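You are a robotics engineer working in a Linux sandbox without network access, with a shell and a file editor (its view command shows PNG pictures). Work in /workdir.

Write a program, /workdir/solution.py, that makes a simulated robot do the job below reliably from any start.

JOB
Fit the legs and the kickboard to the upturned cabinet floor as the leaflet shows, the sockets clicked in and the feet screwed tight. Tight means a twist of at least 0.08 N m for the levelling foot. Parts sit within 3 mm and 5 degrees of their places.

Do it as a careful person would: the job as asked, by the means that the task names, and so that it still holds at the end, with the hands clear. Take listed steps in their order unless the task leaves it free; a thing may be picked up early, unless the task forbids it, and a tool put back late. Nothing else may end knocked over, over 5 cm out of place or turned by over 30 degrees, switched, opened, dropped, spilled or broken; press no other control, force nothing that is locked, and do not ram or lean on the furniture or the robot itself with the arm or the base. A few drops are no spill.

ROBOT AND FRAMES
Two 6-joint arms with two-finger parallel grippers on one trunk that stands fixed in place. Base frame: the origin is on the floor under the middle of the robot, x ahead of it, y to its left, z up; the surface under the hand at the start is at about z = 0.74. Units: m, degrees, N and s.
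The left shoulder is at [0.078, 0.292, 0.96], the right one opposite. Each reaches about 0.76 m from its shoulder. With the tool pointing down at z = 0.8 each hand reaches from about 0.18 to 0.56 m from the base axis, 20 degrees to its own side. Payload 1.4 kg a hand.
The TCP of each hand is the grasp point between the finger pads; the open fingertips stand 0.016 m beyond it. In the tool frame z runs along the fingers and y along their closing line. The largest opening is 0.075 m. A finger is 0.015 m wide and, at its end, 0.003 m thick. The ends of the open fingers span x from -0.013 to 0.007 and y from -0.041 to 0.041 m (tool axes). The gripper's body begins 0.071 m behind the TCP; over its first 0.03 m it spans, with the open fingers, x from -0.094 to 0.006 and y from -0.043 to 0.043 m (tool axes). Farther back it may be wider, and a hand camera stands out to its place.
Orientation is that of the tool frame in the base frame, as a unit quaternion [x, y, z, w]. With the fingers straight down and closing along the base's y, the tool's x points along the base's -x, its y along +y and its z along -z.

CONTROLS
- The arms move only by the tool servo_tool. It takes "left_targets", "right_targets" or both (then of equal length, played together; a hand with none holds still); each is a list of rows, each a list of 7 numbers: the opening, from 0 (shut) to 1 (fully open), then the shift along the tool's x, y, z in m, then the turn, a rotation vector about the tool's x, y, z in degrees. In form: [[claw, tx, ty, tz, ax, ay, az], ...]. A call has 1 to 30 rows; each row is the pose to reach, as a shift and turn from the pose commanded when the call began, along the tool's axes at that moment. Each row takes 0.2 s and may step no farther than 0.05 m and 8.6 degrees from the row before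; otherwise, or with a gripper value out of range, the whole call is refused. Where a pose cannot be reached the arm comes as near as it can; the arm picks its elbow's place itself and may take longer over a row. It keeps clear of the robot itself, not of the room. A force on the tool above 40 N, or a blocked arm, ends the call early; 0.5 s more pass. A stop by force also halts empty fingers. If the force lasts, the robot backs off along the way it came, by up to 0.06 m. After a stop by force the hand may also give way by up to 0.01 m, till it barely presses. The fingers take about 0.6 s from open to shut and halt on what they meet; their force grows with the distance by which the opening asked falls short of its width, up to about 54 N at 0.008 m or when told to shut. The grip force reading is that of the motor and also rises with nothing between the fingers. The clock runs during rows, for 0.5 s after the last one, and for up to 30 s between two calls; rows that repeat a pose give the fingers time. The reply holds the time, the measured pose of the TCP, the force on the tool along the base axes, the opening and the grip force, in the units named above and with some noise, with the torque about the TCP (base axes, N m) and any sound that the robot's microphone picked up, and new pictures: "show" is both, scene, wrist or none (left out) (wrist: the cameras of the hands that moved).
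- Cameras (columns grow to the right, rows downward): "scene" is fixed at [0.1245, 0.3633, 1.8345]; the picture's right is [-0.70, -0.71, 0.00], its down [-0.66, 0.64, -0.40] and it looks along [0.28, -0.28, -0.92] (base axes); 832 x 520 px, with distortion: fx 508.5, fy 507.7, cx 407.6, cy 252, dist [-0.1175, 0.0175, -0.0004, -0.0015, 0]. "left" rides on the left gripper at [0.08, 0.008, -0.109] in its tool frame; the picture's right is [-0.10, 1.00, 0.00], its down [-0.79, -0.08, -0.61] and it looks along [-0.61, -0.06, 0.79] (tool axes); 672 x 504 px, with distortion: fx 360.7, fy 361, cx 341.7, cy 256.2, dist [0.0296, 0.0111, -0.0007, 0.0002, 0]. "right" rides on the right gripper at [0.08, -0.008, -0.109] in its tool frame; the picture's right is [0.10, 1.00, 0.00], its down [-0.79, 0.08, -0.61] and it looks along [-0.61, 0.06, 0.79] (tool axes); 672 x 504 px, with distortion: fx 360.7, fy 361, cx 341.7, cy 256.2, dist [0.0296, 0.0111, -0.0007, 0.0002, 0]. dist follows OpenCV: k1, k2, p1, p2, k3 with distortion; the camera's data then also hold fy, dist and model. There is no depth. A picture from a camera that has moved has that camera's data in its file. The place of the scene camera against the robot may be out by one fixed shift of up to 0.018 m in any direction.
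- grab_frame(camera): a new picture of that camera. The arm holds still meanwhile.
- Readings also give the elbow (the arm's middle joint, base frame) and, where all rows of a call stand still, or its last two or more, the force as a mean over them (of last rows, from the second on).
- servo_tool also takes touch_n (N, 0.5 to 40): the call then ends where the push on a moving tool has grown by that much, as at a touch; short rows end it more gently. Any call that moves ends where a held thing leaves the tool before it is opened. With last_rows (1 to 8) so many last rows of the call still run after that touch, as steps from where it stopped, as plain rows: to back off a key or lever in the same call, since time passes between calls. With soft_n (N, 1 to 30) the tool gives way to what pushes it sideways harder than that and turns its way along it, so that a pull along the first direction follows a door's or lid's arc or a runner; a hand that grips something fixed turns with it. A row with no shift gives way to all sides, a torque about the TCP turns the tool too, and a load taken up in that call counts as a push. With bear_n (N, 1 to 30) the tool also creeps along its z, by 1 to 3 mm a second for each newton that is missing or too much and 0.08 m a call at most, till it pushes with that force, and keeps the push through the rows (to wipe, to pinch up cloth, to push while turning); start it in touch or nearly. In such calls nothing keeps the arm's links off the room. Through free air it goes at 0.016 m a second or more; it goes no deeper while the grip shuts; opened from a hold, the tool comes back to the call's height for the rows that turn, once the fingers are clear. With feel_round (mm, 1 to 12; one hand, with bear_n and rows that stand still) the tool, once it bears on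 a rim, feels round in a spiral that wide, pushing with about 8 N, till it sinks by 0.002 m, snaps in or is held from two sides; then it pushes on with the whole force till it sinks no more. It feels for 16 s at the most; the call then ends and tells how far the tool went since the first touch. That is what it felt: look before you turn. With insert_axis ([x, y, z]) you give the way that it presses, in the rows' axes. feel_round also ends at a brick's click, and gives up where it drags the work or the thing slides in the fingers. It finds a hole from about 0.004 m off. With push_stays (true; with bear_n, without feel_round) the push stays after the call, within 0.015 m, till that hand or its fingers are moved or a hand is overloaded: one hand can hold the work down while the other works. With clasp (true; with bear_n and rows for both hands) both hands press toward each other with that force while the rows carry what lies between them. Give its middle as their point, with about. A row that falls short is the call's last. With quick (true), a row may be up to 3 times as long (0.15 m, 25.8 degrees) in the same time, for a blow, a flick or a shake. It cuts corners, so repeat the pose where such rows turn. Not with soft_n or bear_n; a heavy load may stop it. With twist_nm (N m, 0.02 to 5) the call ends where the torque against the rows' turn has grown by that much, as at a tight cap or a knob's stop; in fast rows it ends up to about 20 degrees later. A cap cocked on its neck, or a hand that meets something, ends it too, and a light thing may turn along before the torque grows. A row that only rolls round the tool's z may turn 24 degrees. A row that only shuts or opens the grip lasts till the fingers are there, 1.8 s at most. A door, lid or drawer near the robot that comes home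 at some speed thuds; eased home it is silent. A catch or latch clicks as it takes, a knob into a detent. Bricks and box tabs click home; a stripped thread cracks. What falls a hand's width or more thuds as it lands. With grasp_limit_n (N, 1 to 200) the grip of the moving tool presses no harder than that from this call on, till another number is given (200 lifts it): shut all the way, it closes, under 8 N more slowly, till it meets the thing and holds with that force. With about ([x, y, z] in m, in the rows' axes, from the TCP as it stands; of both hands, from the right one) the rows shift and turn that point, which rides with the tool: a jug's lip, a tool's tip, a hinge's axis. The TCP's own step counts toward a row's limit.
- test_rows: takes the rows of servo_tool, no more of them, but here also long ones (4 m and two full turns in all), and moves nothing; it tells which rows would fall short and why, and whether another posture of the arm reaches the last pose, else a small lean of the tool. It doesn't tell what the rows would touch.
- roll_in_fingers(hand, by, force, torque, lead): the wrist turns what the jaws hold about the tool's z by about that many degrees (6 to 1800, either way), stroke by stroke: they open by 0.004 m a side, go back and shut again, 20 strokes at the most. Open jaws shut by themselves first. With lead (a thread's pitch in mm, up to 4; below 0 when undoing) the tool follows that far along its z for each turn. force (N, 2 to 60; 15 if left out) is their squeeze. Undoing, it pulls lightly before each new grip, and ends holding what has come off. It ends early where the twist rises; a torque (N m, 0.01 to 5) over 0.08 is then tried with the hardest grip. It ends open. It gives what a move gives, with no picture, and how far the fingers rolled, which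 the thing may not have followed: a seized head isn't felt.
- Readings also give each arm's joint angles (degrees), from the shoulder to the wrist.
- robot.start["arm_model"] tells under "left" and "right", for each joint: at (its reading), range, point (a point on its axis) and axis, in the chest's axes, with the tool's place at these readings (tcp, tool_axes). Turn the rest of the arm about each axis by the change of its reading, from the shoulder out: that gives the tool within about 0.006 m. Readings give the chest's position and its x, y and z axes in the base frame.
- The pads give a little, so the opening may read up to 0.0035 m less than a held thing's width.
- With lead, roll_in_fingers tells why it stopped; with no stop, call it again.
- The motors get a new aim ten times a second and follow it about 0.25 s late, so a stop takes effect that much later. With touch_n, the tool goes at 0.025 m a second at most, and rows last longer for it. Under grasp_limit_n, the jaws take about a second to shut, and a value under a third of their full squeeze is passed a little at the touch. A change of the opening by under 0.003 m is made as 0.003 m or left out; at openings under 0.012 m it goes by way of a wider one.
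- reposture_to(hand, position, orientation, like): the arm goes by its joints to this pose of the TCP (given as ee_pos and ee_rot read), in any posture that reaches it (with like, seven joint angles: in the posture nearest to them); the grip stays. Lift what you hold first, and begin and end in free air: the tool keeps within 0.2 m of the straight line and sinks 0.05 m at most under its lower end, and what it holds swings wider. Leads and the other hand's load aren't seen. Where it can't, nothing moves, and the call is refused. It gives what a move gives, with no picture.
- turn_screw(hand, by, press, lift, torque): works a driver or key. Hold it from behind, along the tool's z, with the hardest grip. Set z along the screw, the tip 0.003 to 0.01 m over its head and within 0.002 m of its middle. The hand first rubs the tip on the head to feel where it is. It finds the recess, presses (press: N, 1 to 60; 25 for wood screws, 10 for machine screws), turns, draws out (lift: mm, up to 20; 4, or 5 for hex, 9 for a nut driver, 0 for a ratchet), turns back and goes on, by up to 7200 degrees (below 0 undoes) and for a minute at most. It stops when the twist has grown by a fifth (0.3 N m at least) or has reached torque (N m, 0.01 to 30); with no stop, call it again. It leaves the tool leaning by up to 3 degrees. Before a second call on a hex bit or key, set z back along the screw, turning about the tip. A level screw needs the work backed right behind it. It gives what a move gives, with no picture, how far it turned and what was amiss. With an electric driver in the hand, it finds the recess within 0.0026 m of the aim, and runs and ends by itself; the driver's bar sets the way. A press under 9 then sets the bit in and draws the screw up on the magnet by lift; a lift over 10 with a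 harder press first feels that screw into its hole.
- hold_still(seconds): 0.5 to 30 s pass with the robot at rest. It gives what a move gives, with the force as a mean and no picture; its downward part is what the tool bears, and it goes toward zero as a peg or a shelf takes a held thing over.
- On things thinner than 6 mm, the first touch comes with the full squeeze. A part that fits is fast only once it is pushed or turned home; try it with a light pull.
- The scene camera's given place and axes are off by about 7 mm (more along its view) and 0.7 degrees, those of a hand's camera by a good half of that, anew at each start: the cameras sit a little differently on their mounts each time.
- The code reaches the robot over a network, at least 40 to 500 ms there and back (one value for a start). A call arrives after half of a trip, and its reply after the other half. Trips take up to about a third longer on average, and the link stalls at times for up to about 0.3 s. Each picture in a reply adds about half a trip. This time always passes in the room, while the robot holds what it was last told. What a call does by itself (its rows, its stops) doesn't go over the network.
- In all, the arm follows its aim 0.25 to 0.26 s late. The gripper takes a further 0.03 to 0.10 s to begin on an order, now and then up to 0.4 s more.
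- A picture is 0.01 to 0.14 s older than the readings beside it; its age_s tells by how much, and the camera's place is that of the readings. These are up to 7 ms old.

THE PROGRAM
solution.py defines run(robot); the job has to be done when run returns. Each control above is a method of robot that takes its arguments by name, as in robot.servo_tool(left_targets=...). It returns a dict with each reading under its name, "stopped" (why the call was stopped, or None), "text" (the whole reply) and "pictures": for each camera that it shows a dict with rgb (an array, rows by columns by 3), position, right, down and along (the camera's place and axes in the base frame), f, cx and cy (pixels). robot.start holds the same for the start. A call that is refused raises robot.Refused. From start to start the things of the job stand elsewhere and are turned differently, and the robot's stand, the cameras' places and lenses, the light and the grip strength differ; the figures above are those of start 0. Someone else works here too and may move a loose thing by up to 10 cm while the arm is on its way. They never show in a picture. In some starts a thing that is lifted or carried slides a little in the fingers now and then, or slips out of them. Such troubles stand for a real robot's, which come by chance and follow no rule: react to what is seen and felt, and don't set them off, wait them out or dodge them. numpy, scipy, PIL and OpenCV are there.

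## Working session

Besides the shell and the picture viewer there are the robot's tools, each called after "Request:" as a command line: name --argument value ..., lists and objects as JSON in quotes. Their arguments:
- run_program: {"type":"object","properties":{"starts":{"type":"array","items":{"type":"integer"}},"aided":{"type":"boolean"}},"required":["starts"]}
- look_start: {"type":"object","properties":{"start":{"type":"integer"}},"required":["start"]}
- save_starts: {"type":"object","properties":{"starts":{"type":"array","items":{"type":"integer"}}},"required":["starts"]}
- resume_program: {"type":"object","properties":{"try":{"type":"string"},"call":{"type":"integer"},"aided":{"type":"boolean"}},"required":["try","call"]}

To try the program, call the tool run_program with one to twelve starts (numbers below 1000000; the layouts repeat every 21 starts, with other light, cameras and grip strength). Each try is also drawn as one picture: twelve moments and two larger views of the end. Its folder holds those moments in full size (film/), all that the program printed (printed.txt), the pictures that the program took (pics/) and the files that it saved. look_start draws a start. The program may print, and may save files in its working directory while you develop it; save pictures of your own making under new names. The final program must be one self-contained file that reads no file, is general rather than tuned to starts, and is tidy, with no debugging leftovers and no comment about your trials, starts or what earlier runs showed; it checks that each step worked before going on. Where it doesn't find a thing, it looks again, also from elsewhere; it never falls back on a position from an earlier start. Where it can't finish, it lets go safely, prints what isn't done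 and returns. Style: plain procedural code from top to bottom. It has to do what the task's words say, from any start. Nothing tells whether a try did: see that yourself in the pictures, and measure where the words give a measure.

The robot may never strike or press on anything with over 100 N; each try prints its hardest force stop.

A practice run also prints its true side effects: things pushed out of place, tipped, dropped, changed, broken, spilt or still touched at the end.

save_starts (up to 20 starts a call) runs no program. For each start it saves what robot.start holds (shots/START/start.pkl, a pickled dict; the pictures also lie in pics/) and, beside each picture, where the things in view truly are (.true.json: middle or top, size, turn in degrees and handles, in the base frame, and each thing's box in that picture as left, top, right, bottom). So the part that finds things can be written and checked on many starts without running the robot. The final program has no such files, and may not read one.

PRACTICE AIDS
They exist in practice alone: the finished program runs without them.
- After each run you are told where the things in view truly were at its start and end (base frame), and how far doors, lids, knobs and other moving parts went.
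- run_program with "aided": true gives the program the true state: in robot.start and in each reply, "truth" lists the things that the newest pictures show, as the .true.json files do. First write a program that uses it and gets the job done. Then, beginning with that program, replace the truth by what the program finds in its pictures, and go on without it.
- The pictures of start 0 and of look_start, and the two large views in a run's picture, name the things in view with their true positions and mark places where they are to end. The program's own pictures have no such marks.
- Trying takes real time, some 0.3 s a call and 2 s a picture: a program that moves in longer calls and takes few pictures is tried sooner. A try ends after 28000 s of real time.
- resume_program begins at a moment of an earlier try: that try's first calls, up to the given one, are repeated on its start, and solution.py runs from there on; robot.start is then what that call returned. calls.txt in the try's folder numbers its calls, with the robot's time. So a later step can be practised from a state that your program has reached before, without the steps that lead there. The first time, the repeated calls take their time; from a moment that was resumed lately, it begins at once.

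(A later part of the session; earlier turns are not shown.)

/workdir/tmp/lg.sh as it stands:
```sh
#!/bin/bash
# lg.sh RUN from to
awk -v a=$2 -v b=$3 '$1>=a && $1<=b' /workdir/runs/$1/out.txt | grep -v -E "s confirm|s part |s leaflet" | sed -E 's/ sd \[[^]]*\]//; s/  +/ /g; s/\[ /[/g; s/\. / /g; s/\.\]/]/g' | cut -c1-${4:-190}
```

```bash
cd /workdir; cat src/p70_fitting.py src/p80_board.py src/p90_run.py
```

```text
# ---------------------------------------------------------------- fitting the small parts

THREAD = 0.012
PITCH = 0.004
# Per part: the heights over home and the pushes by which it goes down, once it has entered.
WAYS_DOWN = {"socket": [(-0.0005, force) for force in (8, 16, 22, 28, 33)],
             "leg": [(0.002, 0), (-0.001, 4)],
             "clip": [(0.055, 0), (0.04, 0), (0.022, 0), (0.005, 0), (-0.001, 4)],
             "foot": [(THREAD + 0.008, 0), (THREAD + 0.002, 0), (THREAD - 0.002, 0)]}


def fitted(kind, seat):
    return next((t for t in things_of(kind) if t.get("seat") == seat), None)


def floor_near(view, seat, others):
    """The floor's pose as a view has it, weighted toward one seat."""
    things = floor_things(WORLD["floor"]["pose"])
    things.insert(0, things.pop(seat + 1))
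    things += [t for t in obstacles() if "seat" in t and t["kind"] in ("socket", "leg")]
    others = drawn(WORLD["floor"], *things) + others
    slack = np.r_[0.006, 0.006, 0.002, 0.005, 0.005, 0.02]
    fit = fit_edges([view], things, others, slack, (10, 5, 3, 2))
    if fit["share"] < 0.85:
        fit = better(fit, *(fit_edges([view], things, others, slack, reaches)
                            for reaches in (NARROW, (18, 10, 5, 3, 2))))
    dbg_fit("floor", [view], things, others, fit)  #D
    if fit["share"] < 0.55 or fit["count"] < 25:
        raise RuntimeError("the cabinet floor isn't where it was")
    move_floor(standing(fit["pose"], FLOOR_TOP) @ frame(place=-SEATS[seat]))
    return fit["pose"] @ frame(place=-SEATS[seat])


def sight_home(view, seat, target):
    """The held part's fitted pose as a view has it; target gives it in the floor's frame."""
    held = ARMS[view["hand"]]["held"]
    held["thing"]["pose"] = view["tool"] @ held["grip"]
    return floor_near(view, seat, [held["thing"]]) @ target


def best_target(hand, seat):
    """The held part's fitted pose in the floor's frame, turned as suits the grip."""
    held = ARMS[hand]["held"]
    kind = held["thing"]["kind"]
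    costs = seat_costs(hand, held["thing"], seat, inverse(held["grip"])[None], 1.0)[:, 0]
    if not np.isfinite(costs.min()):
        raise RuntimeError("the %s can't be fitted as it is held" % kind)
    return home_of(kind, seat, turns_of(kind)[costs.argmin()])


def line_up(hand, seat):
    """Measure the held part beside its seat and bring it over that. Returns its target."""
    rim = FITS[ARMS[hand]["held"]["thing"]["kind"]][1]
    show_part(hand, over(WORLD["floor"]["pose"] @ best_target(hand, seat), rim + 0.018))
    target = best_target(hand, seat)
    waiting = tool_for(hand, over(WORLD["floor"]["pose"] @ target, rim + 0.016))
    if leeway(joints_for(hand, waiting)) > -4 * DEG:
        travel(hand, joints_for(hand, waiting), 0.6)
    return target


def hover(hand, seat, target, home):
    """Bring the held part to just over the rim. Returns its fitted pose and whether it is true.

    The second joint alone lets the part down the last bit, so the part waits on that joint's arc.
    """
    kind = ARMS[hand]["held"]["thing"]["kind"]
    rim = over(home, FITS[kind][1])
    drop = jacobian(hand, joints_for(hand, tool_for(hand, rim)), rim[:3, 3])[:3, 1]
    drop /= -drop[2]
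    reply = run_in(hand, joints_for(hand, tool_for(hand, shifted(rim, -0.005 * drop))), show="wrist")
    for trims in range(5):
        view = hand_view(hand, reply)
        if kind == "socket":
            measure_grip(view, False)
        home = sight_home(view, seat, target)
        place = part_now(hand)[:3, 3]
        miss = place - over(home, FITS[kind][1])[:3, 3]
        height, miss = miss[2], miss + miss[2] * drop
        dbg("hover", kind, trims, height / MM, (miss / MM).round(1))  #D
        if height < 0.013 and np.linalg.norm(miss) < FITS[kind][2]:
            return home, True
        if trims == 4 or not 0.0005 < height < 0.013 or np.linalg.norm(miss) > 0.008:
            return home, False
        reply = trim(hand, place, miss, show="wrist")


def let_down(hand, rim):
    """Lower the held part to just under a rim, by the second joint alone."""
    goal = posture(hand)
    goal[1] -= (height_over(hand, rim) + 0.002) / jacobian(hand, goal, rim[:3, 3])[2, 1]
    for more in (0.2, 0.7, 1.2):
        follow(hand, np.linspace(posture(hand), goal + (0, more * DEG, 0, 0, 0, 0), 5)[1:])
        dbg_part("dropped", hand, rim)  #D
        if height_over(hand, rim) < 0.0005:
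            return


def enter(hand, seat, target):
    """Let the held part down on its seat until it sinks in. Returns its fitted pose, if it does."""
    kind = ARMS[hand]["held"]["thing"]["kind"]
    rim, depth = FITS[kind][1], 0.005 if kind == "socket" else 0.008
    home = WORLD["floor"]["pose"] @ target
    for attempt in range(4):
        home, true = hover(hand, seat, target, home)
        if not true:
            continue
        let_down(hand, over(home, rim))
        height = min(rim - depth, height_over(hand, home) - 0.001)
        view = hand_view(hand, lower(hand, home, height, 0, show="wrist"))
        home = sight_home(view, seat, target)
        miss = apply(inverse(over(home, rim)), part_now(hand)[:3, 3])
        dbg_part("landed %d" % attempt, hand, over(home, rim))  #D
        allowed = (0.01 if miss[2] < -0.007 else 0.003 if miss[2] < -0.4 * depth
                   else 0.0008 * (kind == "socket"))
        if np.hypot(*miss[:2]) < allowed:
            return home
    return None


def push_home(hand, seat, target, home):
    """Take a part that has entered all the way down. Tells whether it got there."""
    kind = ARMS[hand]["held"]["thing"]["kind"]
    WORLD["sounds"] = ""
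    for height, force in WAYS_DOWN[kind]:
        lower(hand, home, height, force)
        if kind == "socket" and "snap" in WORLD["sounds"]:
            return True
        if height_over(hand, home) > height + 0.012:
            return False
    for _ in range(3):
        view = hand_view(hand, relax(hand, show="wrist"))
        measure_grip(view, False)
        home = sight_home(view, seat, target)
        miss = step_between(over(home, THREAD * (kind == "foot")), part_now(hand))
        dbg("pushed", kind, mmd(miss))  #D
        square = kind != "clip" or abs(miss[5]) < 2 * DEG
        if square and miss[2] < (0.0012 if kind == "socket" else 0.004):
            return True
        lower(hand, home, *WAYS_DOWN[kind][-1])
    return False


def seated_pose(kind, seat, pose):
    """A part's pose on its seat, if a measured pose in the floor's frame is about that."""
    keyed = kind in ("socket", "leg")
    home = home_of(kind, seat, yaw_of(pose) - keyed * wrap(yaw_of(pose), np.pi / 2))
    miss, thread = pose[:3, 3] - home[:3, 3], THREAD * (kind == "foot")
    dbg("seated?", kind, mmd(step_between(home, pose)), yaw_of(pose) / DEG)  #D
    proud = {"socket": 0.005 if "snap" in WORLD["sounds"] else 0.0025,
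             "foot": THREAD + 0.007}.get(kind, 0.005)
    if np.hypot(*miss[:2]) > 0.005 or tilt_of(pose) > 6 * DEG or miss[2] > proud:
        return None
    if abs(yaw_of(pose)) > {"clip": 4, "board": 1.4}.get(kind, 180) * DEG:
        return None
    return WORLD["floor"]["pose"] @ over(home, np.clip(miss[2], 0, thread))


def on_thread(hand):
    """Whether the hand holds a foot that is in its leg, and would lift the leg with it."""
    starts = apply(WORLD["floor"]["pose"], SEATS + (FITS["foot"][0] + THREAD) * UP)
    return (ARMS[hand]["held"]["thing"]["kind"] == "foot"
            and np.linalg.norm(starts - part_now(hand)[:3, 3], axis=1).min() < 0.009)


def fit_part(hand, seat):
    """Fit the held part, and see that it stays."""
    thing = ARMS[hand]["held"]["thing"]
    kind = thing["kind"]
    for _ in range(4):
        target = line_up(hand, seat)
        home = enter(hand, seat, target)
        if (home is not None and push_home(hand, seat, target, home)) or on_thread(hand):
            break
        rise = FITS[kind][1] + 0.018 - height_over(hand, WORLD["floor"]["pose"] @ target)
        unhindered(hand, glide(hand, raised(hand, max(rise, 0.005)), 0.2))
    else:
        raise RuntimeError("the %s doesn't go into its place" % kind)
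    view = let_go(hand)
    target = over(target, THREAD * (kind == "foot"))
    thing["pose"] = WORLD["floor"]["pose"] @ target
    floor = floor_near(view, seat, [])
    thing["pose"] = floor @ target
    fit = measure(view, thing, spread(3, 3), (10, 5, 3, 2))
    pose = seated_pose(kind, seat, inverse(floor) @ fit["pose"])
    dbg_truth(kind, thing["pose"][:2, 3])  #D
    if fit["share"] < 0.5 or pose is None:
        raise RuntimeError("the %s hasn't stayed in its place" % kind)
    thing.update(seat=seat, pose=pose)


# ---------------------------------------------------------------- screwing the feet in

KNOB = 0.055


def widest_stroke(hand, top, things):
    """Tool turns for the widest clockwise stroke about a foot, with as little pitch as will do."""
    bearing = bearing_of(hand, top)
    best, most = [], 0
    for pitch in np.arange(0, 42, 4) * DEG:
        turns = hand_turn(bearing + np.arange(78, -79, -6) * DEG, pitch)
        costs = strain(hand, frame(turns, top) @ frame(place=-PAD), WIDEST, things, 0.012, most=0.4)
        labels, count = ndimage.label(costs < 0.5)
        for label in range(1, count + 1):
            worth = (1 - costs[labels == label]).sum() * np.exp(-pitch / (45 * DEG))
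            if worth > most:
                best, most = turns[labels == label], worth
    return most, hand, best


def sight_foot(view, foot):
    """Measure how far a foot has yet to go in."""
    seat = foot["seat"]
    fit = measure(view, foot, np.r_[0.003, 0.003, 0.003, 0.02, 0.02, 0.3], (14, 6, 3, 2))
    if fit["share"] < 0.5:
        raise RuntimeError("a foot isn't where it was")
    home = WORLD["floor"]["pose"] @ home_of("foot", seat)
    height = fit["pose"][2, 3] - home[2, 3]
    foot["pose"] = over(standing(fit["pose"], home[2, 3]), np.clip(height, 0, THREAD))
    dbg("foot height", height / MM)  #D
    dbg_truth("foot", home[:2, 3])  #D
    return height


def resists(hand, top):
    """Twist the held foot a little further with the hardest grip. Tells whether it stays behind."""
    set_claw(hand, 0.0, 6, grasp_limit_n=200)
    goal = frame(rot_z(-4 * DEG), top) @ shifted(tool_now(hand), -top)
    follow(hand, joints_for(hand, goal), rest=3)
    short = step_between(goal, tool_now(hand))[5]
    dbg_arm("twist", hand, goal)  #D
    relax(hand)
    return short > 1.5 * DEG


def screw_tight(foot):
    """Turn a foot in by its knob, stroke by stroke, until it is down and tight."""
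    top = apply(foot["pose"], KNOB * UP)
    things = obstacles(foot, fitted("leg", foot["seat"]))
    _, hand, turns = max((widest_stroke(hand, top - THREAD * UP, things) for hand in HANDS),
                         key=lambda stroke: stroke[0])
    if len(turns) < 5:
        raise RuntimeError("no hand has room to turn a foot")
    dbg("STROKE", hand, len(turns), np.arccos(-turns[0][2, 2]) / DEG)  #D
    park(other_hand(hand))
    reached = len(turns) // 2
    above = drawn_up(hand, frame(turns[reached], top) @ frame(place=-PAD), 0.03)
    reply = travel(hand, joints_for(hand, above), claw=1.0, rest=2, show="wrist")
    sight_foot(hand_view(hand, reply), foot)
    unhindered(hand, glide(hand, frame(turns[reached], apply(foot["pose"], KNOB * UP))
                           @ frame(place=-PAD)))
    for _ in range(int(1500 / (6 * len(turns) - 12)) + 4):
        tools = frame(turns, apply(foot["pose"], KNOB * UP)) @ frame(place=-PAD)
        reply = follow(hand, joints_for(hand, tools[reached::-1]), rest=2, show="wrist")
        height = sight_foot(hand_view(hand, unhindered(hand, reply)), foot)
        grasp(hand, "foot", 15)
        sink = np.minimum(PITCH * np.arange(len(turns)) / 60, max(height, 0))
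        reply = follow(hand, joints_for(hand, over(tools, -sink)), rest=2, twist_nm=0.15)
        dbg_arm("turned", hand, tools[-1])  #D
        reached = int((turns * tool_now(hand)[:3, :3]).sum((1, 2)).argmax())
        foot["pose"] = over(foot["pose"], -sink[reached])
        if height - sink[reached] < (0.005 if reply["stopped"] else 0.002):
            foot["tight"] = resists(hand, apply(foot["pose"], KNOB * UP))
        set_claw(hand, WIDEST)
        if foot.get("tight"):
            unhindered(hand, glide(hand, raised(hand, 0.03)))
            foot["pose"] = WORLD["floor"]["pose"] @ home_of("foot", foot["seat"])
            return
    raise RuntimeError("a foot doesn't get tight")


# ---------------------------------------------------------------- the kickboard

RAILS = np.array([(-0.115, -0.01, 0.022), (0.115, -0.01, 0.022)])


def best_lookout(hand, groups, points):
    """A clear posture from which the camera measures groups of things best at these points."""
    postures = lookouts(hand, points.mean(0), (0.2, 0.45), 4000)
    postures = postures[room(hand, postures) > 0.04][:50]
    doubts = []
    for q in postures:
        view, doubt = view_from(hand, q), 0.0
        for group in groups:
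            others = drawn(*sum(groups, []), WORLD["floor"]) + sum(
                (other for other in groups if other is not group), [])
            edges, normals, _ = visible_edges(view, group, others, 4, 8.0)
            rows = edge_rows(view, edges, normals, points.mean(0))
            spreads = np.linalg.inv(rows.T @ rows + np.diag(spread(20, 5) ** -2))
            for point in points - points.mean(0):
                carry = np.c_[np.eye(3), np.cross(point, np.eye(3))]
                doubt += np.trace(carry @ spreads @ carry.T)
        doubts.append(doubt)
    if not doubts:
        raise RuntimeError("the %s camera has no place to look from" % hand)
    dbg("lookout", len(doubts), np.sqrt(np.sort(doubts)[:3] / len(points)) / MM)  #D
    return postures[np.argmin(doubts)]


def floor_group():
    return floor_things(WORLD["floor"]["pose"]) + [
        t for t in obstacles() if "seat" in t and t["kind"] in ("socket", "leg")]


def sight_board(view, pose, with_floor):
    """The board's pose as a view has it; with the floor in view too, it is set against that."""
    board = {"kind": "board", "pose": pose}
    fits = []
    for sag in (0, 4, -4, 8, -8):
        fits.append(measure(view, dict(board, pose=pose @ frame(rot_y(sag * DEG))), spread(10, 4)))
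        if fits[-1]["share"] > 0.68:
            break
    fit = better(*fits)
    if fit["share"] < 0.5:
        raise RuntimeError("the board isn't where it should be")
    if not with_floor:
        return fit["pose"]
    floor = floor_near(view, 2, [dict(board, pose=fit["pose"])])
    return WORLD["floor"]["pose"] @ inverse(floor) @ fit["pose"]


def watch_board(hand, with_floor=True):
    """Measure the held board with the other hand's camera."""
    if not holds(hand, "board"):
        raise RuntimeError("the board has left the fingers")
    pose = sight_board(hand_view(other_hand(hand)), part_now(hand), with_floor)
    ARMS[hand]["held"]["grip"] = inverse(tool_now(hand)) @ pose


def show_board(hand, pose, groups):
    """Carry the board to a pose, and have the other hand's camera watch it."""
    park(other_hand(hand))
    travel(hand, joints_for(hand, tool_for(hand, pose)), 0.4)
    board = {"kind": "board", "pose": part_now(hand)}
    lookout = best_lookout(other_hand(hand), [[board]] + groups, apply(pose, RAILS))
    travel(other_hand(hand), lookout, rest=2)
    watch_board(hand, bool(groups))


def rail_misses(pose, target):
    """How far each of the board's rails is from its place, in the floor's axes."""
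    return apply(inverse(WORLD["floor"]["pose"]) @ pose, RAILS) - apply(target, RAILS)


def slide_on(hand, target):
    """Lean the board on the clips' heads and let its rails down over them. Tells if both went."""
    for _ in range(6):
        waiting = WORLD["floor"]["pose"] @ shifted(target, (0, 0.005, FITS["board"][1]))
        run_in(hand, joints_for(hand, tool_for(hand, waiting)))
        watch_board(hand)
        miss = rail_misses(part_now(hand), target)
        dbg("waiting", (miss / MM).round(1).tolist())  #D
        if abs(miss[:, 0].mean()) < 0.002 and np.ptp(miss[:, 1:], axis=0).max() < 0.004:
            break
    for height, push in ((0.028, 0), (0.022, 0), (0.016, 0), (0.011, 0), (0.005, 0), (-0.001, 2)):
        floor = WORLD["floor"]["pose"]
        lower(hand, floor @ target, height, push, -1.5 * floor[:3, 1] * (height > 0.01), 0.001)
        watch_board(hand)
        miss = rail_misses(part_now(hand), target)
        dbg("sliding", height / MM, (miss / MM).round(1).tolist())  #D
        if miss[:, 2].max() > max(height + 0.007, 0.016):
            return False
    return miss[:, 2].max() < 0.004 and np.abs(miss[:, 1]).max() < 0.0055


def fit_board(hand):
    """Slide the held board down on the clips, and see that it stays."""
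    board, target = ARMS[hand]["held"]["thing"], best_target(hand, 0)
    show_board(hand, WORLD["floor"]["pose"] @ shifted(target, (0, 0.02, 0.045)), [floor_group()])
    for _ in range(5):
        if slide_on(hand, target):
            break
        lower(hand, WORLD["floor"]["pose"] @ target, FITS["board"][1] + 0.006, 0)
        watch_board(hand)
    else:
        raise RuntimeError("the board doesn't go down on the clips")
    let_go(hand)
    board["pose"] = sight_board(hand_view(other_hand(hand)), board["pose"], True)
    dbg("board", (rail_misses(board["pose"], target) / MM).round(1).tolist())  #D
    if seated_pose("board", 0, inverse(WORLD["floor"]["pose"]) @ board["pose"]) is None:
        raise RuntimeError("the board hasn't stayed in its place")
    board["seat"] = 0


# ---------------------------------------------------------------- the job

STEPS = {"socket": (0, 1, 2, 3), "leg": (0, 1, 2, 3), "clip": (2, 3), "foot": (0, 1, 2, 3),
         "board": (0,)}


def glance():
    """Take the floor's place from the first pictures, if they show it."""
    for hand in HANDS:
        view = hand_view(hand, WORLD["reply"])
        fit = None if WORLD["floor"] else sight_floor(view)
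        if fit:
            know_floor(view, fit)


def take_stock():
    """Calibrate the arms, if they aren't yet, and find all things anew."""
    for hand in HANDS:
        if not ARMS[hand]["calibrated"]:
            park(other_hand(hand))
            calibration_tour(hand)
    survey()


def free_seats(kind):
    return [seat for seat in STEPS[kind] if not fitted(kind, seat)]


def loose_feet():
    return [foot for foot in things_of("foot") if "seat" in foot and not foot.get("tight")]


def next_step():
    """Do the next thing that the leaflet asks for."""
    WORLD["plan"] = {}
    if loose_feet():
        screw_tight(loose_feet()[0])
        return
    kind = next(kind for kind in STEPS if free_seats(kind))
    plan = next_move(kind, free_seats(kind))
    dbg_plan(plan)  #D
    WORLD["plan"] = plan
    if not pick(plan):
        return
    if plan["seat"] is None:
        put_down(plan["hand"], plan["pose"])
    elif kind == "board":
        fit_board(plan["hand"])
    else:
        fit_part(plan["hand"], plan["seat"])


def set_aside(hand):
    """Put down what the hand still holds: in a good place, or else straight below."""
    kind = ARMS[hand]["held"]["thing"]["kind"]
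    try:
        if on_thread(hand):
            let_go(hand)
        else:
            lift_clear(hand)
            put_down(hand)
    except RuntimeError:
        if ARMS[hand]["held"] and holds(hand, kind):
            lowest = apply(part_now(hand), corners(kind))[:, 2].min()
            glide(hand, shifted(tool_now(hand), (TABLE - lowest) * UP), 0.2, touch_n=4)


def empty_hands():
    for hand, arm in ARMS.items():
        if arm["held"] and holds(hand, arm["held"]["thing"]["kind"]):
            set_aside(hand)
        arm["held"] = None
        if arm["claw"] < 0.5:
            set_claw(hand, min(max(arm["opening"] + 0.02, 0.045), WIDEST))
            glide(hand, raised(hand, 0.04))


def undone():
    missing = ["%d x %s not fitted" % (len(free_seats(kind)), kind) for kind in STEPS if free_seats(kind)]
    return missing + ["a foot not tight"] * len(loose_feet())


def run(robot):
    begin(robot)
    glance()
    dbg_resume(robot)  #D
    troubles = 0
    for _ in range(90):
        try:
            if not WORLD["known"]:
                empty_hands()
                take_stock()
            dbg_state("step")  #D
            next_step()
        except (RuntimeError, robot.Refused) as trouble:
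            print("Trouble: %s." % trouble)
            dbg("TROUBLE", trouble)  #D
            WORLD["failed"] += [tool_now(hand) for hand in HANDS]
            WORLD["known"], troubles = False, troubles + 1
        if troubles > 12 or not undone():
            break
    try:
        empty_hands()
        for hand in HANDS:
            park(hand)
    except (RuntimeError, robot.Refused) as trouble:
        print("The hands aren't clear: %s." % trouble)
    print("Not done: " + ", ".join(undone()) + "." if undone() else "All parts are fitted.")
```

```bash
cd /workdir; cat hooks.py | head -150; bash tmp/lg.sh 034_start18 470 492 200
```

```text
import pickle as _pk, time as _time, traceback as _tb, os as _os
np.set_printoptions(suppress=True,linewidth=250,precision=2)
cv2.setNumThreads(1)
_OUT=open('out.txt','w'); _LOG=open('log.pkl','wb'); _N=[0,0]; _os.makedirs('fits',exist_ok=True)
def dbg(*a):
    _OUT.write('%d %.0fs '%(_N[0],WORLD['reply']['clock'])+' '.join('%g'%round(x,2) if isinstance(x,float) else str(x) for x in a)+'\n'); _OUT.flush()
def mmd(step): return np.r_[np.asarray(step[:3])/MM,np.asarray(step[3:])/DEG].round(1)
_KNOWN=('_ee_pos','_ee_rot','_wrist_force','_mean force','_wrist_torque','_opening','_grasp_force','_joint angles','_elbow',' z of')
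class _Proxy:
    def __init__(s,r):
        s.r=r; s.start=r.start; s.Refused=r.Refused
        _pk.dump(('start',{a:({c:{x:y for x,y in p.items() if x!='rgb'} for c,p in b.items()} if a=='pictures' else b) for a,b in r.start.items()}),_LOG)
    def __getattr__(s,name):
        def f(**k):
            r=getattr(s.r,name)(**k); _N[0]+=1
            for c,p in r.get('pictures',{}).items(): p['call']=(_N[0],c)
            slim={a:({c:{x:y for x,y in p.items() if x!='rgb'} for c,p in b.items()} if a=='pictures' else b) for a,b in r.items()}
            _pk.dump(('call',_N[0],name,k,slim),_LOG); _LOG.flush()
            ex={a:b for a,b in r.items() if not a.endswith(_KNOWN) and a not in ('text','clock','truth','pictures','chest position','chest axes','stops so far') and b is not None}
            if ex: dbg('!',name,ex)
            return r
        return f
_make_view=make_view
def make_view(picture,pose,white):
    v=_make_view(picture,pose,white); v['call']=picture.get('call'); return v
def slim_view(v): return {k:x for k,x in v.items() if k!='rgb'}
def _draw(view,things,others,size=300):
    pts,n,c=visible_edges(view,list(things),list(others),2,2.0); U=project(view,pts)
    im=(255*np.clip(colours_of(view)*.85,0,1)**.6).astype(np.uint8)
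    m=project(view,apply(things[0]['pose'],np.vstack([p['points'] for p in SHAPES[things[0]['kind']]]))); m=np.clip(m,0,im.shape[1::-1]); lo,hi=m.min(0),m.max(0); c=(lo+hi)/2; half=max(hi-lo)/2+15
    if half>150: size*=2
    scale=size/2/half; o=c-half
    im=cv2.warpAffine(im,np.array([[scale,0,-o[0]*scale],[0,scale,-o[1]*scale]]),(size,size),flags=cv2.INTER_CUBIC)
    for u in (U-o)*scale: cv2.circle(im,(int(u[0]*16),int(u[1]*16)),10,(255,0,0),-1,cv2.LINE_AA,4)
    return np.ascontiguousarray(im[::-1,::-1]) if view.get('hand') else im
def dbg_fit(tag,views,things,others,fit):
    ch=fit['pose']@inverse(things[0]['pose']); placed=[{'kind':t['kind'],'pose':ch@t['pose']} for t in things]
    sd=np.sqrt(np.diag(np.linalg.inv(fit['info']+np.diag(spread(50,20)**-2.))))
    dbg('fit',tag,things[0]['kind'],'%.2f'%fit['share'],fit['count'],'d',mmd(step_between(things[0]['pose'],fit['pose'])),'sd',mmd(sd),'at',(fit['pose'][:3,3]/MM).round(1),'%.1f'%(yaw_of(fit['pose'])/DEG),'%.1f'%(tilt_of(fit['pose'])/DEG))
    _pk.dump(('fit',_N[0],tag,[slim_view(v) for v in views],[dict(t) for t in things],[dict(t) for t in others],fit),_LOG); _LOG.flush()
    _N[1]+=1; im=_draw(views[-1],placed,others); cv2.putText(im,'%d %s %.2f'%(_N[0],tag,fit['share']),(3,14),0,.45,(255,255,0),1)
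    cv2.imwrite('fits/%04d_%03d_%s_%s.jpg'%(_N[0],_N[1],tag,things[0]['kind']),im[...,::-1])
def dbg_arm(tag,hand,goal=None):
    a=ARMS[hand]; r=WORLD['reply']; T=tool_now(hand)
    dbg(tag,hand[0],'tcp',(T[:3,3]/MM).round(1),*(['err',mmd(step_between(goal,T))] if goal is not None else []),'lag',((a['aim']-a['q'])/DEG).round(1),'F',np.round(r.get(hand+'_mean force',r[hand+'_wrist_force']),1),'T',r[hand+'_wrist_torque'],'o',round(a['opening']/MM,1),r[hand+'_grasp_force'])
def dbg_state(tag=''):
    arms={h:dict(a,picture={k:v for k,v in a['picture'].items() if k!='rgb'}) for h,a in ARMS.items()}
    _pk.dump(('state',_N[0],_pk.dumps(({k:v for k,v in WORLD.items() if k not in ('robot','reply','views')},arms,STANCE)),tag),_LOG); _LOG.flush(); dbg('STATE',tag)
_STATE=None
def restore(robot):
    import base64
    w,a,st=_pk.loads(base64.b64decode(_STATE[1])); _N[0]=_STATE[0]; WORLD.update(w,robot=robot,reply=robot.start,views=[]); ARMS.update(a); STANCE.update(st)
    for x in ARMS.values(): x['picture']['rgb']=np.zeros((504,672,3),np.uint8)
    dbg('RESUMED')
def _logged(run):
    def wrapped(robot):
        t=_time.process_time()
        try: run(_Proxy(robot))
        except Exception: _OUT.write(_tb.format_exc()); print('CRASH',_tb.format_exc()[-100:])
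        dbg_state(); _OUT.write('cpu %.0f s\n'%(_time.process_time()-t)); _OUT.flush()
    return wrapped
_KINDS={'cabinet leg':'leg','leg socket':'socket','levelling foot':'foot','plinth clip':'clip','cabinet floor':'floor','green kickboard':'board'}
def truth_things(reply):
    out=[]
    tr=reply['truth']
    for t in tr:
        k=_KINDS.get(t['name'])
        if not k: continue
        T=frame(rot_z(t['yaw']*DEG),[*t['centre'][:2],t['foot_top_z'][0]])
        if k=='floor': T[2,3]=.756
        if k=='board': T=T@frame(place=(0,.0045,0))
        if k=='clip': T=T@frame(place=(0,-.0115,0))
        out.append({'kind':k,'pose':T,'tilt':t['tilt']})
    return out
def dbg_truth(kind,near,reply=None):
    r=reply or WORLD['reply']
    if 'truth' not in r: return
    c=[t for t in r['truth'] if _KINDS.get(t['name'])==kind]
    if c:
        t=min(c,key=lambda t:np.linalg.norm(np.array(t['centre'][:2])-near[:2])); dbg('   truth',kind,t['centre'],t['foot_top_z'],'yaw',t['yaw'],'tilt',t['tilt'])
def dbg_part(tag,hand,T):
    a=ARMS[hand]; r=WORLD['reply']
    dbg(tag,'err',*mmd(step_between(T,part_now(hand))),'lag',*((a['aim']-a['q'])/DEG).round(1),'F',*np.round(r.get(hand+'_mean force',r[hand+'_wrist_force']),0),'T',*r[hand+'_wrist_torque'])
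def dbg_views(views):
    _pk.dump(('views',_N[0],[slim_view(v) for v in views]),_LOG); _LOG.flush()
def dbg_world():
    dbg('WORLD',' '.join('%s%s%s'%(t['kind'],(middle_of(t)/MM).round().astype(int).tolist(),'' if tilt_of(t['pose'])<.1 else 't%.0f'%(tilt_of(t['pose'])/DEG)) for t in WORLD['things'] if 'seat' not in t))
def dbg_plan(p):
    t=p['thing']; T=t['pose']@p['grip']
    dbg('PLAN',t['kind'],(middle_of(t)/MM).round(),'tilt %.0f'%(tilt_of(t['pose'])/DEG),p['hand'],'seat',p['seat'],'slant %.0f'%(np.arccos(-T[2,2])/DEG),'pad',(apply(p['grip'],PAD)/MM).round(),(joints_for(p['hand'],T)/DEG).round(),*([] if p['seat'] is not None else ['to',(p['pose'][:3,3]/MM).round(),'tilt %.0f'%(tilt_of(p['pose'])/DEG)]))
def dbg_resume(robot):
    if _STATE: restore(robot)
470 1319s STATE step
470 1319s PLAN foot [573 -102 772] tilt 0 right seat 0 slant 40 pad [0 0 54] [14 54 71 29 58 -48]
474 1338s fit m foot 0.86 122 d [1 2.3 -1.2 -0 0 1.1] at [573.6 -99.8 739 ] 3.1 0.1
475 1338s resync r [-0.1 2 0.2 -0.6 -1.5 -1.2] [-0.1 -0.1 -0 0.1 0.1 0 ]
477 1343s fit m foot 0.87 139 d [0.6 -0.9 -0.2 0 0.1 -1.1] at [574.2 -100.7 738.8] 2.0 0.1
477 1343s poised 28 r tcp [567.4 -115.4 825.4] err [-1.1 0.5 1.5 -0.1 -0.1 0.1] lag [0.5 1.8 0.8 -1.7 1.3 1.1] F [0.5 -1 2.9] T [0.02, 0.12, 0.08] o 73.4 0
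478 1345s fit m foot 0.91 164 d [0.1 -0.1 0.3 -0 0 -0.3] at [574.3 -100.8 739.2] 1.7 0.1
478 1345s at grasp r tcp [573.7 -106 800.1] err [1.7 1 2.2 -0.1 -0.8 -0.2] lag [0.3 2.2 -1.7 -0.8 0.8 0.8] F [-6.8 -2.5 1.4] T [0.0, 0.09, 0.14] o 73.4 0.2
479 1348s shut r tcp [573.9 -105.6 800.8] lag [0.2 0.9 -0.6 -0.9 0.8 0.6] F [-7.2 -2.2 0.4] T [0.04, 0.0, 0.06] o 52.7 53.6
482 1358s fit m foot 0.97 178 d [-0.6 -0.7 1.1 0 0.1 0.4] at [266.5 282.3 868.2] -2.6 1.9
484 1361s resync r [0.1 1.2 0.8 -1 -1.3 -1.1] [0 -0 -0.1 0 0.2 0.1]
486 1366s fit floor holes 0.48 115 d [-2.9 -1.1 -0 -0 0.5 0.6] at [314.6 245.1 756 ] -91.8 0.5
486 1366s TROUBLE the cabinet floor isn't where it was
488 1375s fit m foot 0.96 172 d [0.7 -0.1 -0.1 -0 -0.4 -0.3] at [474.2 90.4 793.7] -75.8 0.6
490 1380s resync r [-0.2 1.5 0.5 -1.4 -1.2 -1.3] [0.1 -0 -0.2 0 0.1 0.1]
```

```bash
cd /workdir; cat tmp/st.py tmp/sm.py tmp/calls.py tmp/f7.py
```

```text
import sys; sys.path.insert(0,'/workdir'); sys.path.insert(0,'/workdir/tmp')
import dev as D
from dev import *
from calls import records
for _n in ('dbg','dbg_fit','dbg_arm','dbg_part','dbg_truth','dbg_plan','dbg_state','dbg_views','dbg_world'): setattr(D,_n,lambda *a:None)
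def state(run,n):
    for l in records(run):
        if l[0]=='state' and l[1]==n:
            w,a,st=pickle.loads(l[2]); WORLD.clear(); WORLD.update(w,views=[]); ARMS.update(a); STANCE.update(st)
            for x in ARMS.values(): x['picture']['rgb']=np.zeros((504,672,3),np.uint8)
            return
    raise KeyError
import sys,re,glob
# sm.py RUNPATTERN : one line a step
for d in sorted(sum([glob.glob('/workdir/runs/'+p) for p in sys.argv[1:]],[]),key=lambda s:(s.split('start')[0],int(s.split('start')[1]))):
    print('==',d.split('/')[-1]); seg=[]; segs=[]
    for l in open(d+'/out.txt'):
        if ' STATE' in l: segs.append(seg); seg=[]
        seg.append(l)
    segs.append(seg)
    for s in segs[1:]:
        t=''.join(s); n=s[0].split()[0]; o=[]
        m=re.search(r'PLAN (\w+) \[(.*?)\] tilt (\d+) (\w+) seat (\w+) slant (\d+) pad \[(.*?)\]',t)
        if m: o.append('%s(%s)%s %s>%s s%s p%s'%(m[1],','.join(x.rstrip('.') for x in m[2].split()[:2]),'' if int(m[3])<10 else 't'+m[3],m[4][0],m[5][0],m[6],m[7].split()[-1].rstrip('.')))
        m=re.search(r'STROKE (\w+) (\d+) (\S+)',t)
        if m: o.append('screw %s n%s p%s strokes %d h %s'%(m[1][0],m[2],m[3],t.count(' turned '),','.join('%.0f'%float(x) for x in re.findall(r'foot height (\S+)',t))))
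        for k in ('at grasp','hover','landed','pushed','sliding'):
            if ' '+k+' ' in t: o.append('%s%d'%(k.split()[-1][:3],t.count(' '+k+' ')))
        if 'snap' in t: o.append('snap')
        o+=['!'+x[:50] for x in re.findall(r"'heard': '((?!snap).*?)'",t)]
        o+=['!stop:'+x[:28] for x in re.findall(r"'stopped': .stopped in row \d+ \(\w+ hand\): (?!the twist|the torque)(.*?);",t)]
        o+=['TROUBLE '+x[:50] for x in re.findall(r'TROUBLE (.*)',t)]
        if 'Traceback' in t: o.append('CRASH '+t[t.index('Traceback'):][-200:])
        o+=re.findall(r'cpu \d+ s',t)
        print(n,s[0].split()[1],*o)
import sys,pickle,numpy as np
np.set_printoptions(suppress=True,linewidth=250,precision=3)
def records(run):
    f=open(f'/workdir/runs/{run}/log.pkl','rb')
    while True:
        try: yield pickle.load(f)
        except EOFError: return
if __name__=='__main__':
    a,b=int(sys.argv[2]),int(sys.argv[3])
    for l in records(sys.argv[1]):
        if l[0]=='call' and a<=l[1]<=b:
            k,r=l[3],l[4]; h='left' if 'left_targets' in k else 'right'
            print(l[1],l[2],h,len(k.get(h+'_targets',[])),{x:y for x,y in k.items() if 'targets' not in x},r.get('clock'),r.get(h+'_ee_pos'),r.get(h+'_joint angles'),r.get(h+'_wrist_force'),r.get(h+'_opening'),r.get(h+'_grasp_force'))
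            if len(sys.argv)>4:
                for t in r.get('truth',[]):
                    if sys.argv[4] in t['name']: print('     ',t['centre'],t['foot_top_z'],t['yaw'],t['tilt'])
from st import *
ims=[]
for a in sys.argv[1:]:
    run,n=a.split(':')
    for l in records(run):
        if l[0]=='fit' and l[2]=='floor' and l[1]==int(n):
            v=full_view('runs/'+run,l[3][0]); ch=l[6]['pose']@inverse(l[4][0]['pose']); placed=[{'kind':t['kind'],'pose':ch@t['pose']} for t in l[4]]
            pts,nr,c=visible_edges(v,placed,l[5],2,3.0); miss,st=find_steps(v,pts,nr,c,2); U=project(v,pts)
            im=(255*np.clip(colours_of(v)*.85,0,1)**.7).astype(np.uint8)
            ok=(np.abs(miss)<.9)&(st/.012-.3>.3)
            for u,o in zip(U,ok): cv2.circle(im,(int(u[0]*16),int(u[1]*16)),16,(0,255,0) if o else (255,0,0),-1,cv2.LINE_AA,4)
            im=np.ascontiguousarray(im[::-1,::-1]); cv2.putText(im,a[4:],(5,25),0,.8,(255,255,0),2); ims.append(im); break
while len(ims)%2: ims.append(ims[0]*0)
cv2.imwrite('/workdir/tmp/a.png',np.vstack([np.hstack(ims[i:i+2]) for i in range(0,len(ims),2)])[...,::-1])
batch 033 (aided 4,5,6,8,10,11,13,14,15,16,17,20): 8 ok; 11 failed; 15,17,20 died in survey (OOM with 12 parallel? 4 GB sandbox)
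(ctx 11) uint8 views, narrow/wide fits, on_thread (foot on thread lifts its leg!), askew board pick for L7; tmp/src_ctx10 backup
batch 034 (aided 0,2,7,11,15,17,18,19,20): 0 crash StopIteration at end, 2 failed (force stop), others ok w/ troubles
```

```bash
cd /workdir; export OMP_NUM_THREADS=1 OPENBLAS_NUM_THREADS=1; python3 tmp/sm.py '034_start18' | cut -c1-150; python3 tmp/calls.py 034_start18 480 490 leg | cut -c1-200
```

```text
== 034_start18
57 198s socket(383,416) l>2 s10 p28 gra1 hov1 lan1 snap
76 274s socket(644,349) l>N s35 p30 gra1
93 318s socket(311,96) r>3 s10 p28 gra1 hov2 lan1 snap
117 379s socket(488,394) l>0 s10 p28 gra1 hov2 lan1 snap
138 432s socket(292,388) l>1 s10 p28 gra1 hov2 lan1 snap
158 481s leg(598,537) l>2 s30 p61 gra2 hov2 lan1 pus1
184 543s leg(655,280) l>3 s30 p61 gra3 hov2 lan1 pus1
211 607s leg(613,183) l>0 s25 p61
213 617s leg(614,183) l>0 s25 p61 gra2 hov2 lan1 pus1
236 668s leg(331,516) l>1 s10 p60 gra1 hov5 lan5 pus1
274 758s clip(276,-122) l>2 s12 p13 gra1 hov2 lan1 pus1
299 821s clip(358,-156) l>3 s24 p14 gra1 hov4 lan2 pus1
328 892s foot(389,-57) l>2 s10 p52 gra1 hov1 lan1 pus1
350 948s screw l n27 p0 strokes 7 h 13,14,12,11,9,7,5,3
397 1092s foot(440,-146) r>3 s15 p52 gra1 hov1 lan1 pus1
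420 1152s screw l n27 p8 strokes 7 h 13,14,12,10,8,6,5,3
470 1319s foot(573,-102) r>0 s40 p54 gra1 TROUBLE the cabinet floor isn't where it was
520 1475s foot(413,91) l>0 s10 p52 gra1 hov3 lan2 pus1
548 1546s screw l n27 p0 strokes 8 h 14,15,13,11,10,8,6,5,3
600 1705s foot(226,-221) r>1 s10 p52 gra2 hov2 lan1 pus1
623 1764s screw l n27 p0 strokes 8 h 14,14,13,11,8,7,6,4,2
678 1933s board(553,121) l>0 s15 p103 gra1 sli6
717 2011s cpu 160 s
480 servo_tool right 8 {} 1350.0 [0.5861, -0.0903, 0.856] [16.2, 51.1, 0.0, 64.5, 34.0, 60.5, -45.1] [-0.5, -0.9, -3.4] 0.0527 53.4
      [0.325, 0.248, 0.809] [0.761, 0.856] -91.0 0
      [0.319, 0.018, 0.809] [0.761, 0.856] 180.0 0
      [0.446, 0.015, 0.808] [0.761, 0.856] 178.0 0
      [0.453, 0.245, 0.809] [0.761, 0.856] -93.0 0
      [0.446, 0.015, 0.765] [0.746, 0.784] -1.0 0
      [0.32, 0.018, 0.765] [0.746, 0.784] -91.0 0
      [0.325, 0.248, 0.765] [0.746, 0.784] -1.0 0
      [0.452, 0.245, 0.765] [0.746, 0.785] -91.0 0
481 servo_tool right 30 {} 1357.0 [0.2575, 0.2994, 0.9442] [73.6, 60.2, 0.0, 31.1, 44.5, 98.6, 6.8] [-2.9, -11.4, -3.5] 0.0527 53.7
      [0.317, 0.249, 0.812] [0.762, 0.861] -91.0 7
      [0.319, 0.019, 0.809] [0.761, 0.856] 180.0 0
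      [0.446, 0.016, 0.808] [0.761, 0.856] 178.0 0
      [0.451, 0.246, 0.809] [0.761, 0.856] -93.0 0
      [0.446, 0.016, 0.765] [0.746, 0.784] -1.0 0
      [0.319, 0.019, 0.765] [0.746, 0.784] -91.0 0
      [0.322, 0.249, 0.768] [0.746, 0.791] -1.0 7
      [0.451, 0.246, 0.765] [0.746, 0.785] -91.0 0
482 servo_tool right 1 {'show': 'wrist'} 1357.9 [0.2577, 0.2995, 0.9443] [73.5, 60.2, 0.0, 31.1, 44.5, 98.6, 6.8] [-4.2, -11.6, -2.0] 0.0527 54.0
      [0.317, 0.249, 0.812] [0.762, 0.861] -91.0 7
      [0.319, 0.019, 0.809] [0.761, 0.856] 180.0 0
      [0.446, 0.016, 0.808] [0.761, 0.856] 178.0 0
      [0.451, 0.246, 0.809] [0.761, 0.856] -93.0 0
      [0.446, 0.016, 0.765] [0.746, 0.784] -1.0 0
      [0.319, 0.019, 0.765] [0.746, 0.784] -91.0 0
      [0.322, 0.249, 0.768] [0.746, 0.791] -1.0 7
      [0.451, 0.246, 0.765] [0.746, 0.785] -91.0 0
483 servo_tool right 11 {} 1361.2 [0.319, 0.2608, 0.9408] [65.7, 53.0, 0.0, 45.1, 37.8, 92.6, 2.3] [0.6, 2.1, 3.0] 0.0527 53.9
      [0.317, 0.249, 0.812] [0.762, 0.861] -91.0 7
      [0.319, 0.019, 0.809] [0.761, 0.856] 180.0 0
      [0.446, 0.016, 0.808] [0.761, 0.856] 178.0 0
      [0.451, 0.246, 0.809] [0.761, 0.856] -93.0 0
      [0.446, 0.016, 0.765] [0.746, 0.784] -1.0 0
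      [0.319, 0.019, 0.765] [0.746, 0.784] -91.0 0
      [0.322, 0.249, 0.768] [0.746, 0.791] -1.0 7
      [0.451, 0.246, 0.765] [0.746, 0.785] -91.0 0
484 reposture_to right 0 {'hand': 'right', 'position': [0.3202411881404789, 0.26269889701823235, 0.9436691716834025], 'orientation': [-0.4758090910692897, 0.7921473801318862, 0.1951966109666885, 0.328
      [0.317, 0.249, 0.812] [0.762, 0.861] -91.0 7
      [0.319, 0.019, 0.809] [0.761, 0.856] 180.0 0
      [0.446, 0.016, 0.808] [0.761, 0.856] 178.0 0
      [0.451, 0.246, 0.809] [0.761, 0.856] -93.0 0
      [0.446, 0.016, 0.765] [0.746, 0.784] -1.0 0
      [0.319, 0.019, 0.765] [0.746, 0.784] -91.0 0
      [0.322, 0.249, 0.768] [0.746, 0.791] -1.0 7
      [0.451, 0.246, 0.765] [0.746, 0.785] -91.0 0
485 servo_tool right 4 {} 1363.8 [0.32, 0.2586, 0.9532] [65.3, 51.6, 0.0, 45.2, 38.2, 91.2, 1.3] [4.8, 11.2, 1.0] 0.0527 54.1
      [0.317, 0.249, 0.812] [0.762, 0.861] -91.0 7
      [0.319, 0.019, 0.809] [0.761, 0.856] 180.0 0
      [0.446, 0.016, 0.808] [0.761, 0.856] 178.0 0
      [0.451, 0.246, 0.809] [0.761, 0.856] -93.0 0
      [0.446, 0.016, 0.765] [0.746, 0.784] -1.0 0
      [0.319, 0.019, 0.765] [0.746, 0.784] -91.0 0
      [0.322, 0.249, 0.768] [0.746, 0.791] -1.0 7
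      [0.451, 0.246, 0.765] [0.746, 0.785] -91.0 0
486 servo_tool right 8 {'show': 'wrist'} 1366.2 [0.3117, 0.2654, 0.9362] [66.5, 52.6, 0.0, 47.1, 35.7, 92.4, 1.9] [2.1, 0.6, 3.2] 0.0527 53.5
      [0.317, 0.249, 0.812] [0.762, 0.861] -91.0 7
      [0.319, 0.019, 0.809] [0.761, 0.856] 180.0 0
      [0.446, 0.016, 0.808] [0.761, 0.856] 178.0 0
      [0.451, 0.246, 0.809] [0.761, 0.856] -93.0 0
      [0.446, 0.016, 0.765] [0.746, 0.784] -1.0 0
      [0.319, 0.019, 0.765] [0.746, 0.784] -91.0 0
      [0.322, 0.249, 0.768] [0.746, 0.791] -1.0 7
      [0.451, 0.246, 0.765] [0.746, 0.785] -91.0 0
487 servo_tool right 9 {} 1369.1 [0.312, 0.2654, 0.9691] [66.5, 55.3, 0.0, 34.6, 45.6, 92.3, 1.9] [-4.9, -12.6, -3.4] 0.0527 54.6
      [0.317, 0.249, 0.812] [0.762, 0.861] -91.0 7
      [0.319, 0.019, 0.809] [0.761, 0.856] 180.0 0
      [0.446, 0.016, 0.808] [0.761, 0.856] 178.0 0
      [0.451, 0.246, 0.809] [0.761, 0.856] -93.0 0
      [0.446, 0.016, 0.765] [0.746, 0.784] -1.0 0
      [0.319, 0.019, 0.765] [0.746, 0.784] -91.0 0
      [0.322, 0.249, 0.768] [0.746, 0.791] -1.0 7
      [0.451, 0.246, 0.765] [0.746, 0.785] -91.0 0
488 servo_tool right 24 {'show': 'wrist'} 1374.8 [0.475, 0.1117, 0.8659] [51.5, 58.8, 0.0, 48.5, 45.1, 125.9, 53.6] [1.2, 0.6, 2.7] 0.0527 53.6
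      [0.317, 0.249, 0.812] [0.762, 0.861] -91.0 7
      [0.319, 0.019, 0.809] [0.761, 0.856] 180.0 0
      [0.446, 0.016, 0.808] [0.761, 0.856] 178.0 0
      [0.451, 0.246, 0.809] [0.761, 0.856] -93.0 0
      [0.446, 0.016, 0.765] [0.746, 0.784] -1.0 0
      [0.319, 0.019, 0.765] [0.746, 0.784] -91.0 0
      [0.322, 0.249, 0.768] [0.746, 0.791] -1.0 7
      [0.451, 0.246, 0.765] [0.746, 0.785] -91.0 0
489 servo_tool right 18 {} 1379.5 [0.4113, 0.11, 0.847] [56.9, 50.1, 0.0, 68.0, 39.2, 127.2, 59.6] [-2.7, -2.7, 1.5] 0.0527 53.3
      [0.317, 0.249, 0.812] [0.762, 0.861] -91.0 7
      [0.319, 0.019, 0.809] [0.761, 0.856] 180.0 0
      [0.446, 0.016, 0.808] [0.761, 0.856] 178.0 0
      [0.451, 0.246, 0.809] [0.761, 0.856] -93.0 0
      [0.446, 0.016, 0.765] [0.746, 0.784] -1.0 0
      [0.319, 0.019, 0.765] [0.746, 0.784] -91.0 0
      [0.322, 0.249, 0.768] [0.746, 0.791] -1.0 7
      [0.451, 0.246, 0.765] [0.746, 0.785] -91.0 0
490 reposture_to right 0 {'hand': 'right', 'position': [0.4132344129078241, 0.11219816173516005, 0.849561822193449], 'orientation': [0.09031433592072041, 0.9247460465307642, 2.0362768880220864e-05, 0.
      [0.317, 0.249, 0.812] [0.762, 0.861] -91.0 7
      [0.319, 0.019, 0.809] [0.761, 0.856] 180.0 0
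      [0.446, 0.016, 0.808] [0.761, 0.856] 178.0 0
      [0.451, 0.246, 0.809] [0.761, 0.856] -93.0 0
      [0.446, 0.016, 0.765] [0.746, 0.784] -1.0 0
      [0.319, 0.019, 0.765] [0.746, 0.784] -91.0 0
      [0.322, 0.249, 0.768] [0.746, 0.791] -1.0 7
      [0.451, 0.246, 0.765] [0.746, 0.785] -91.0 0
```

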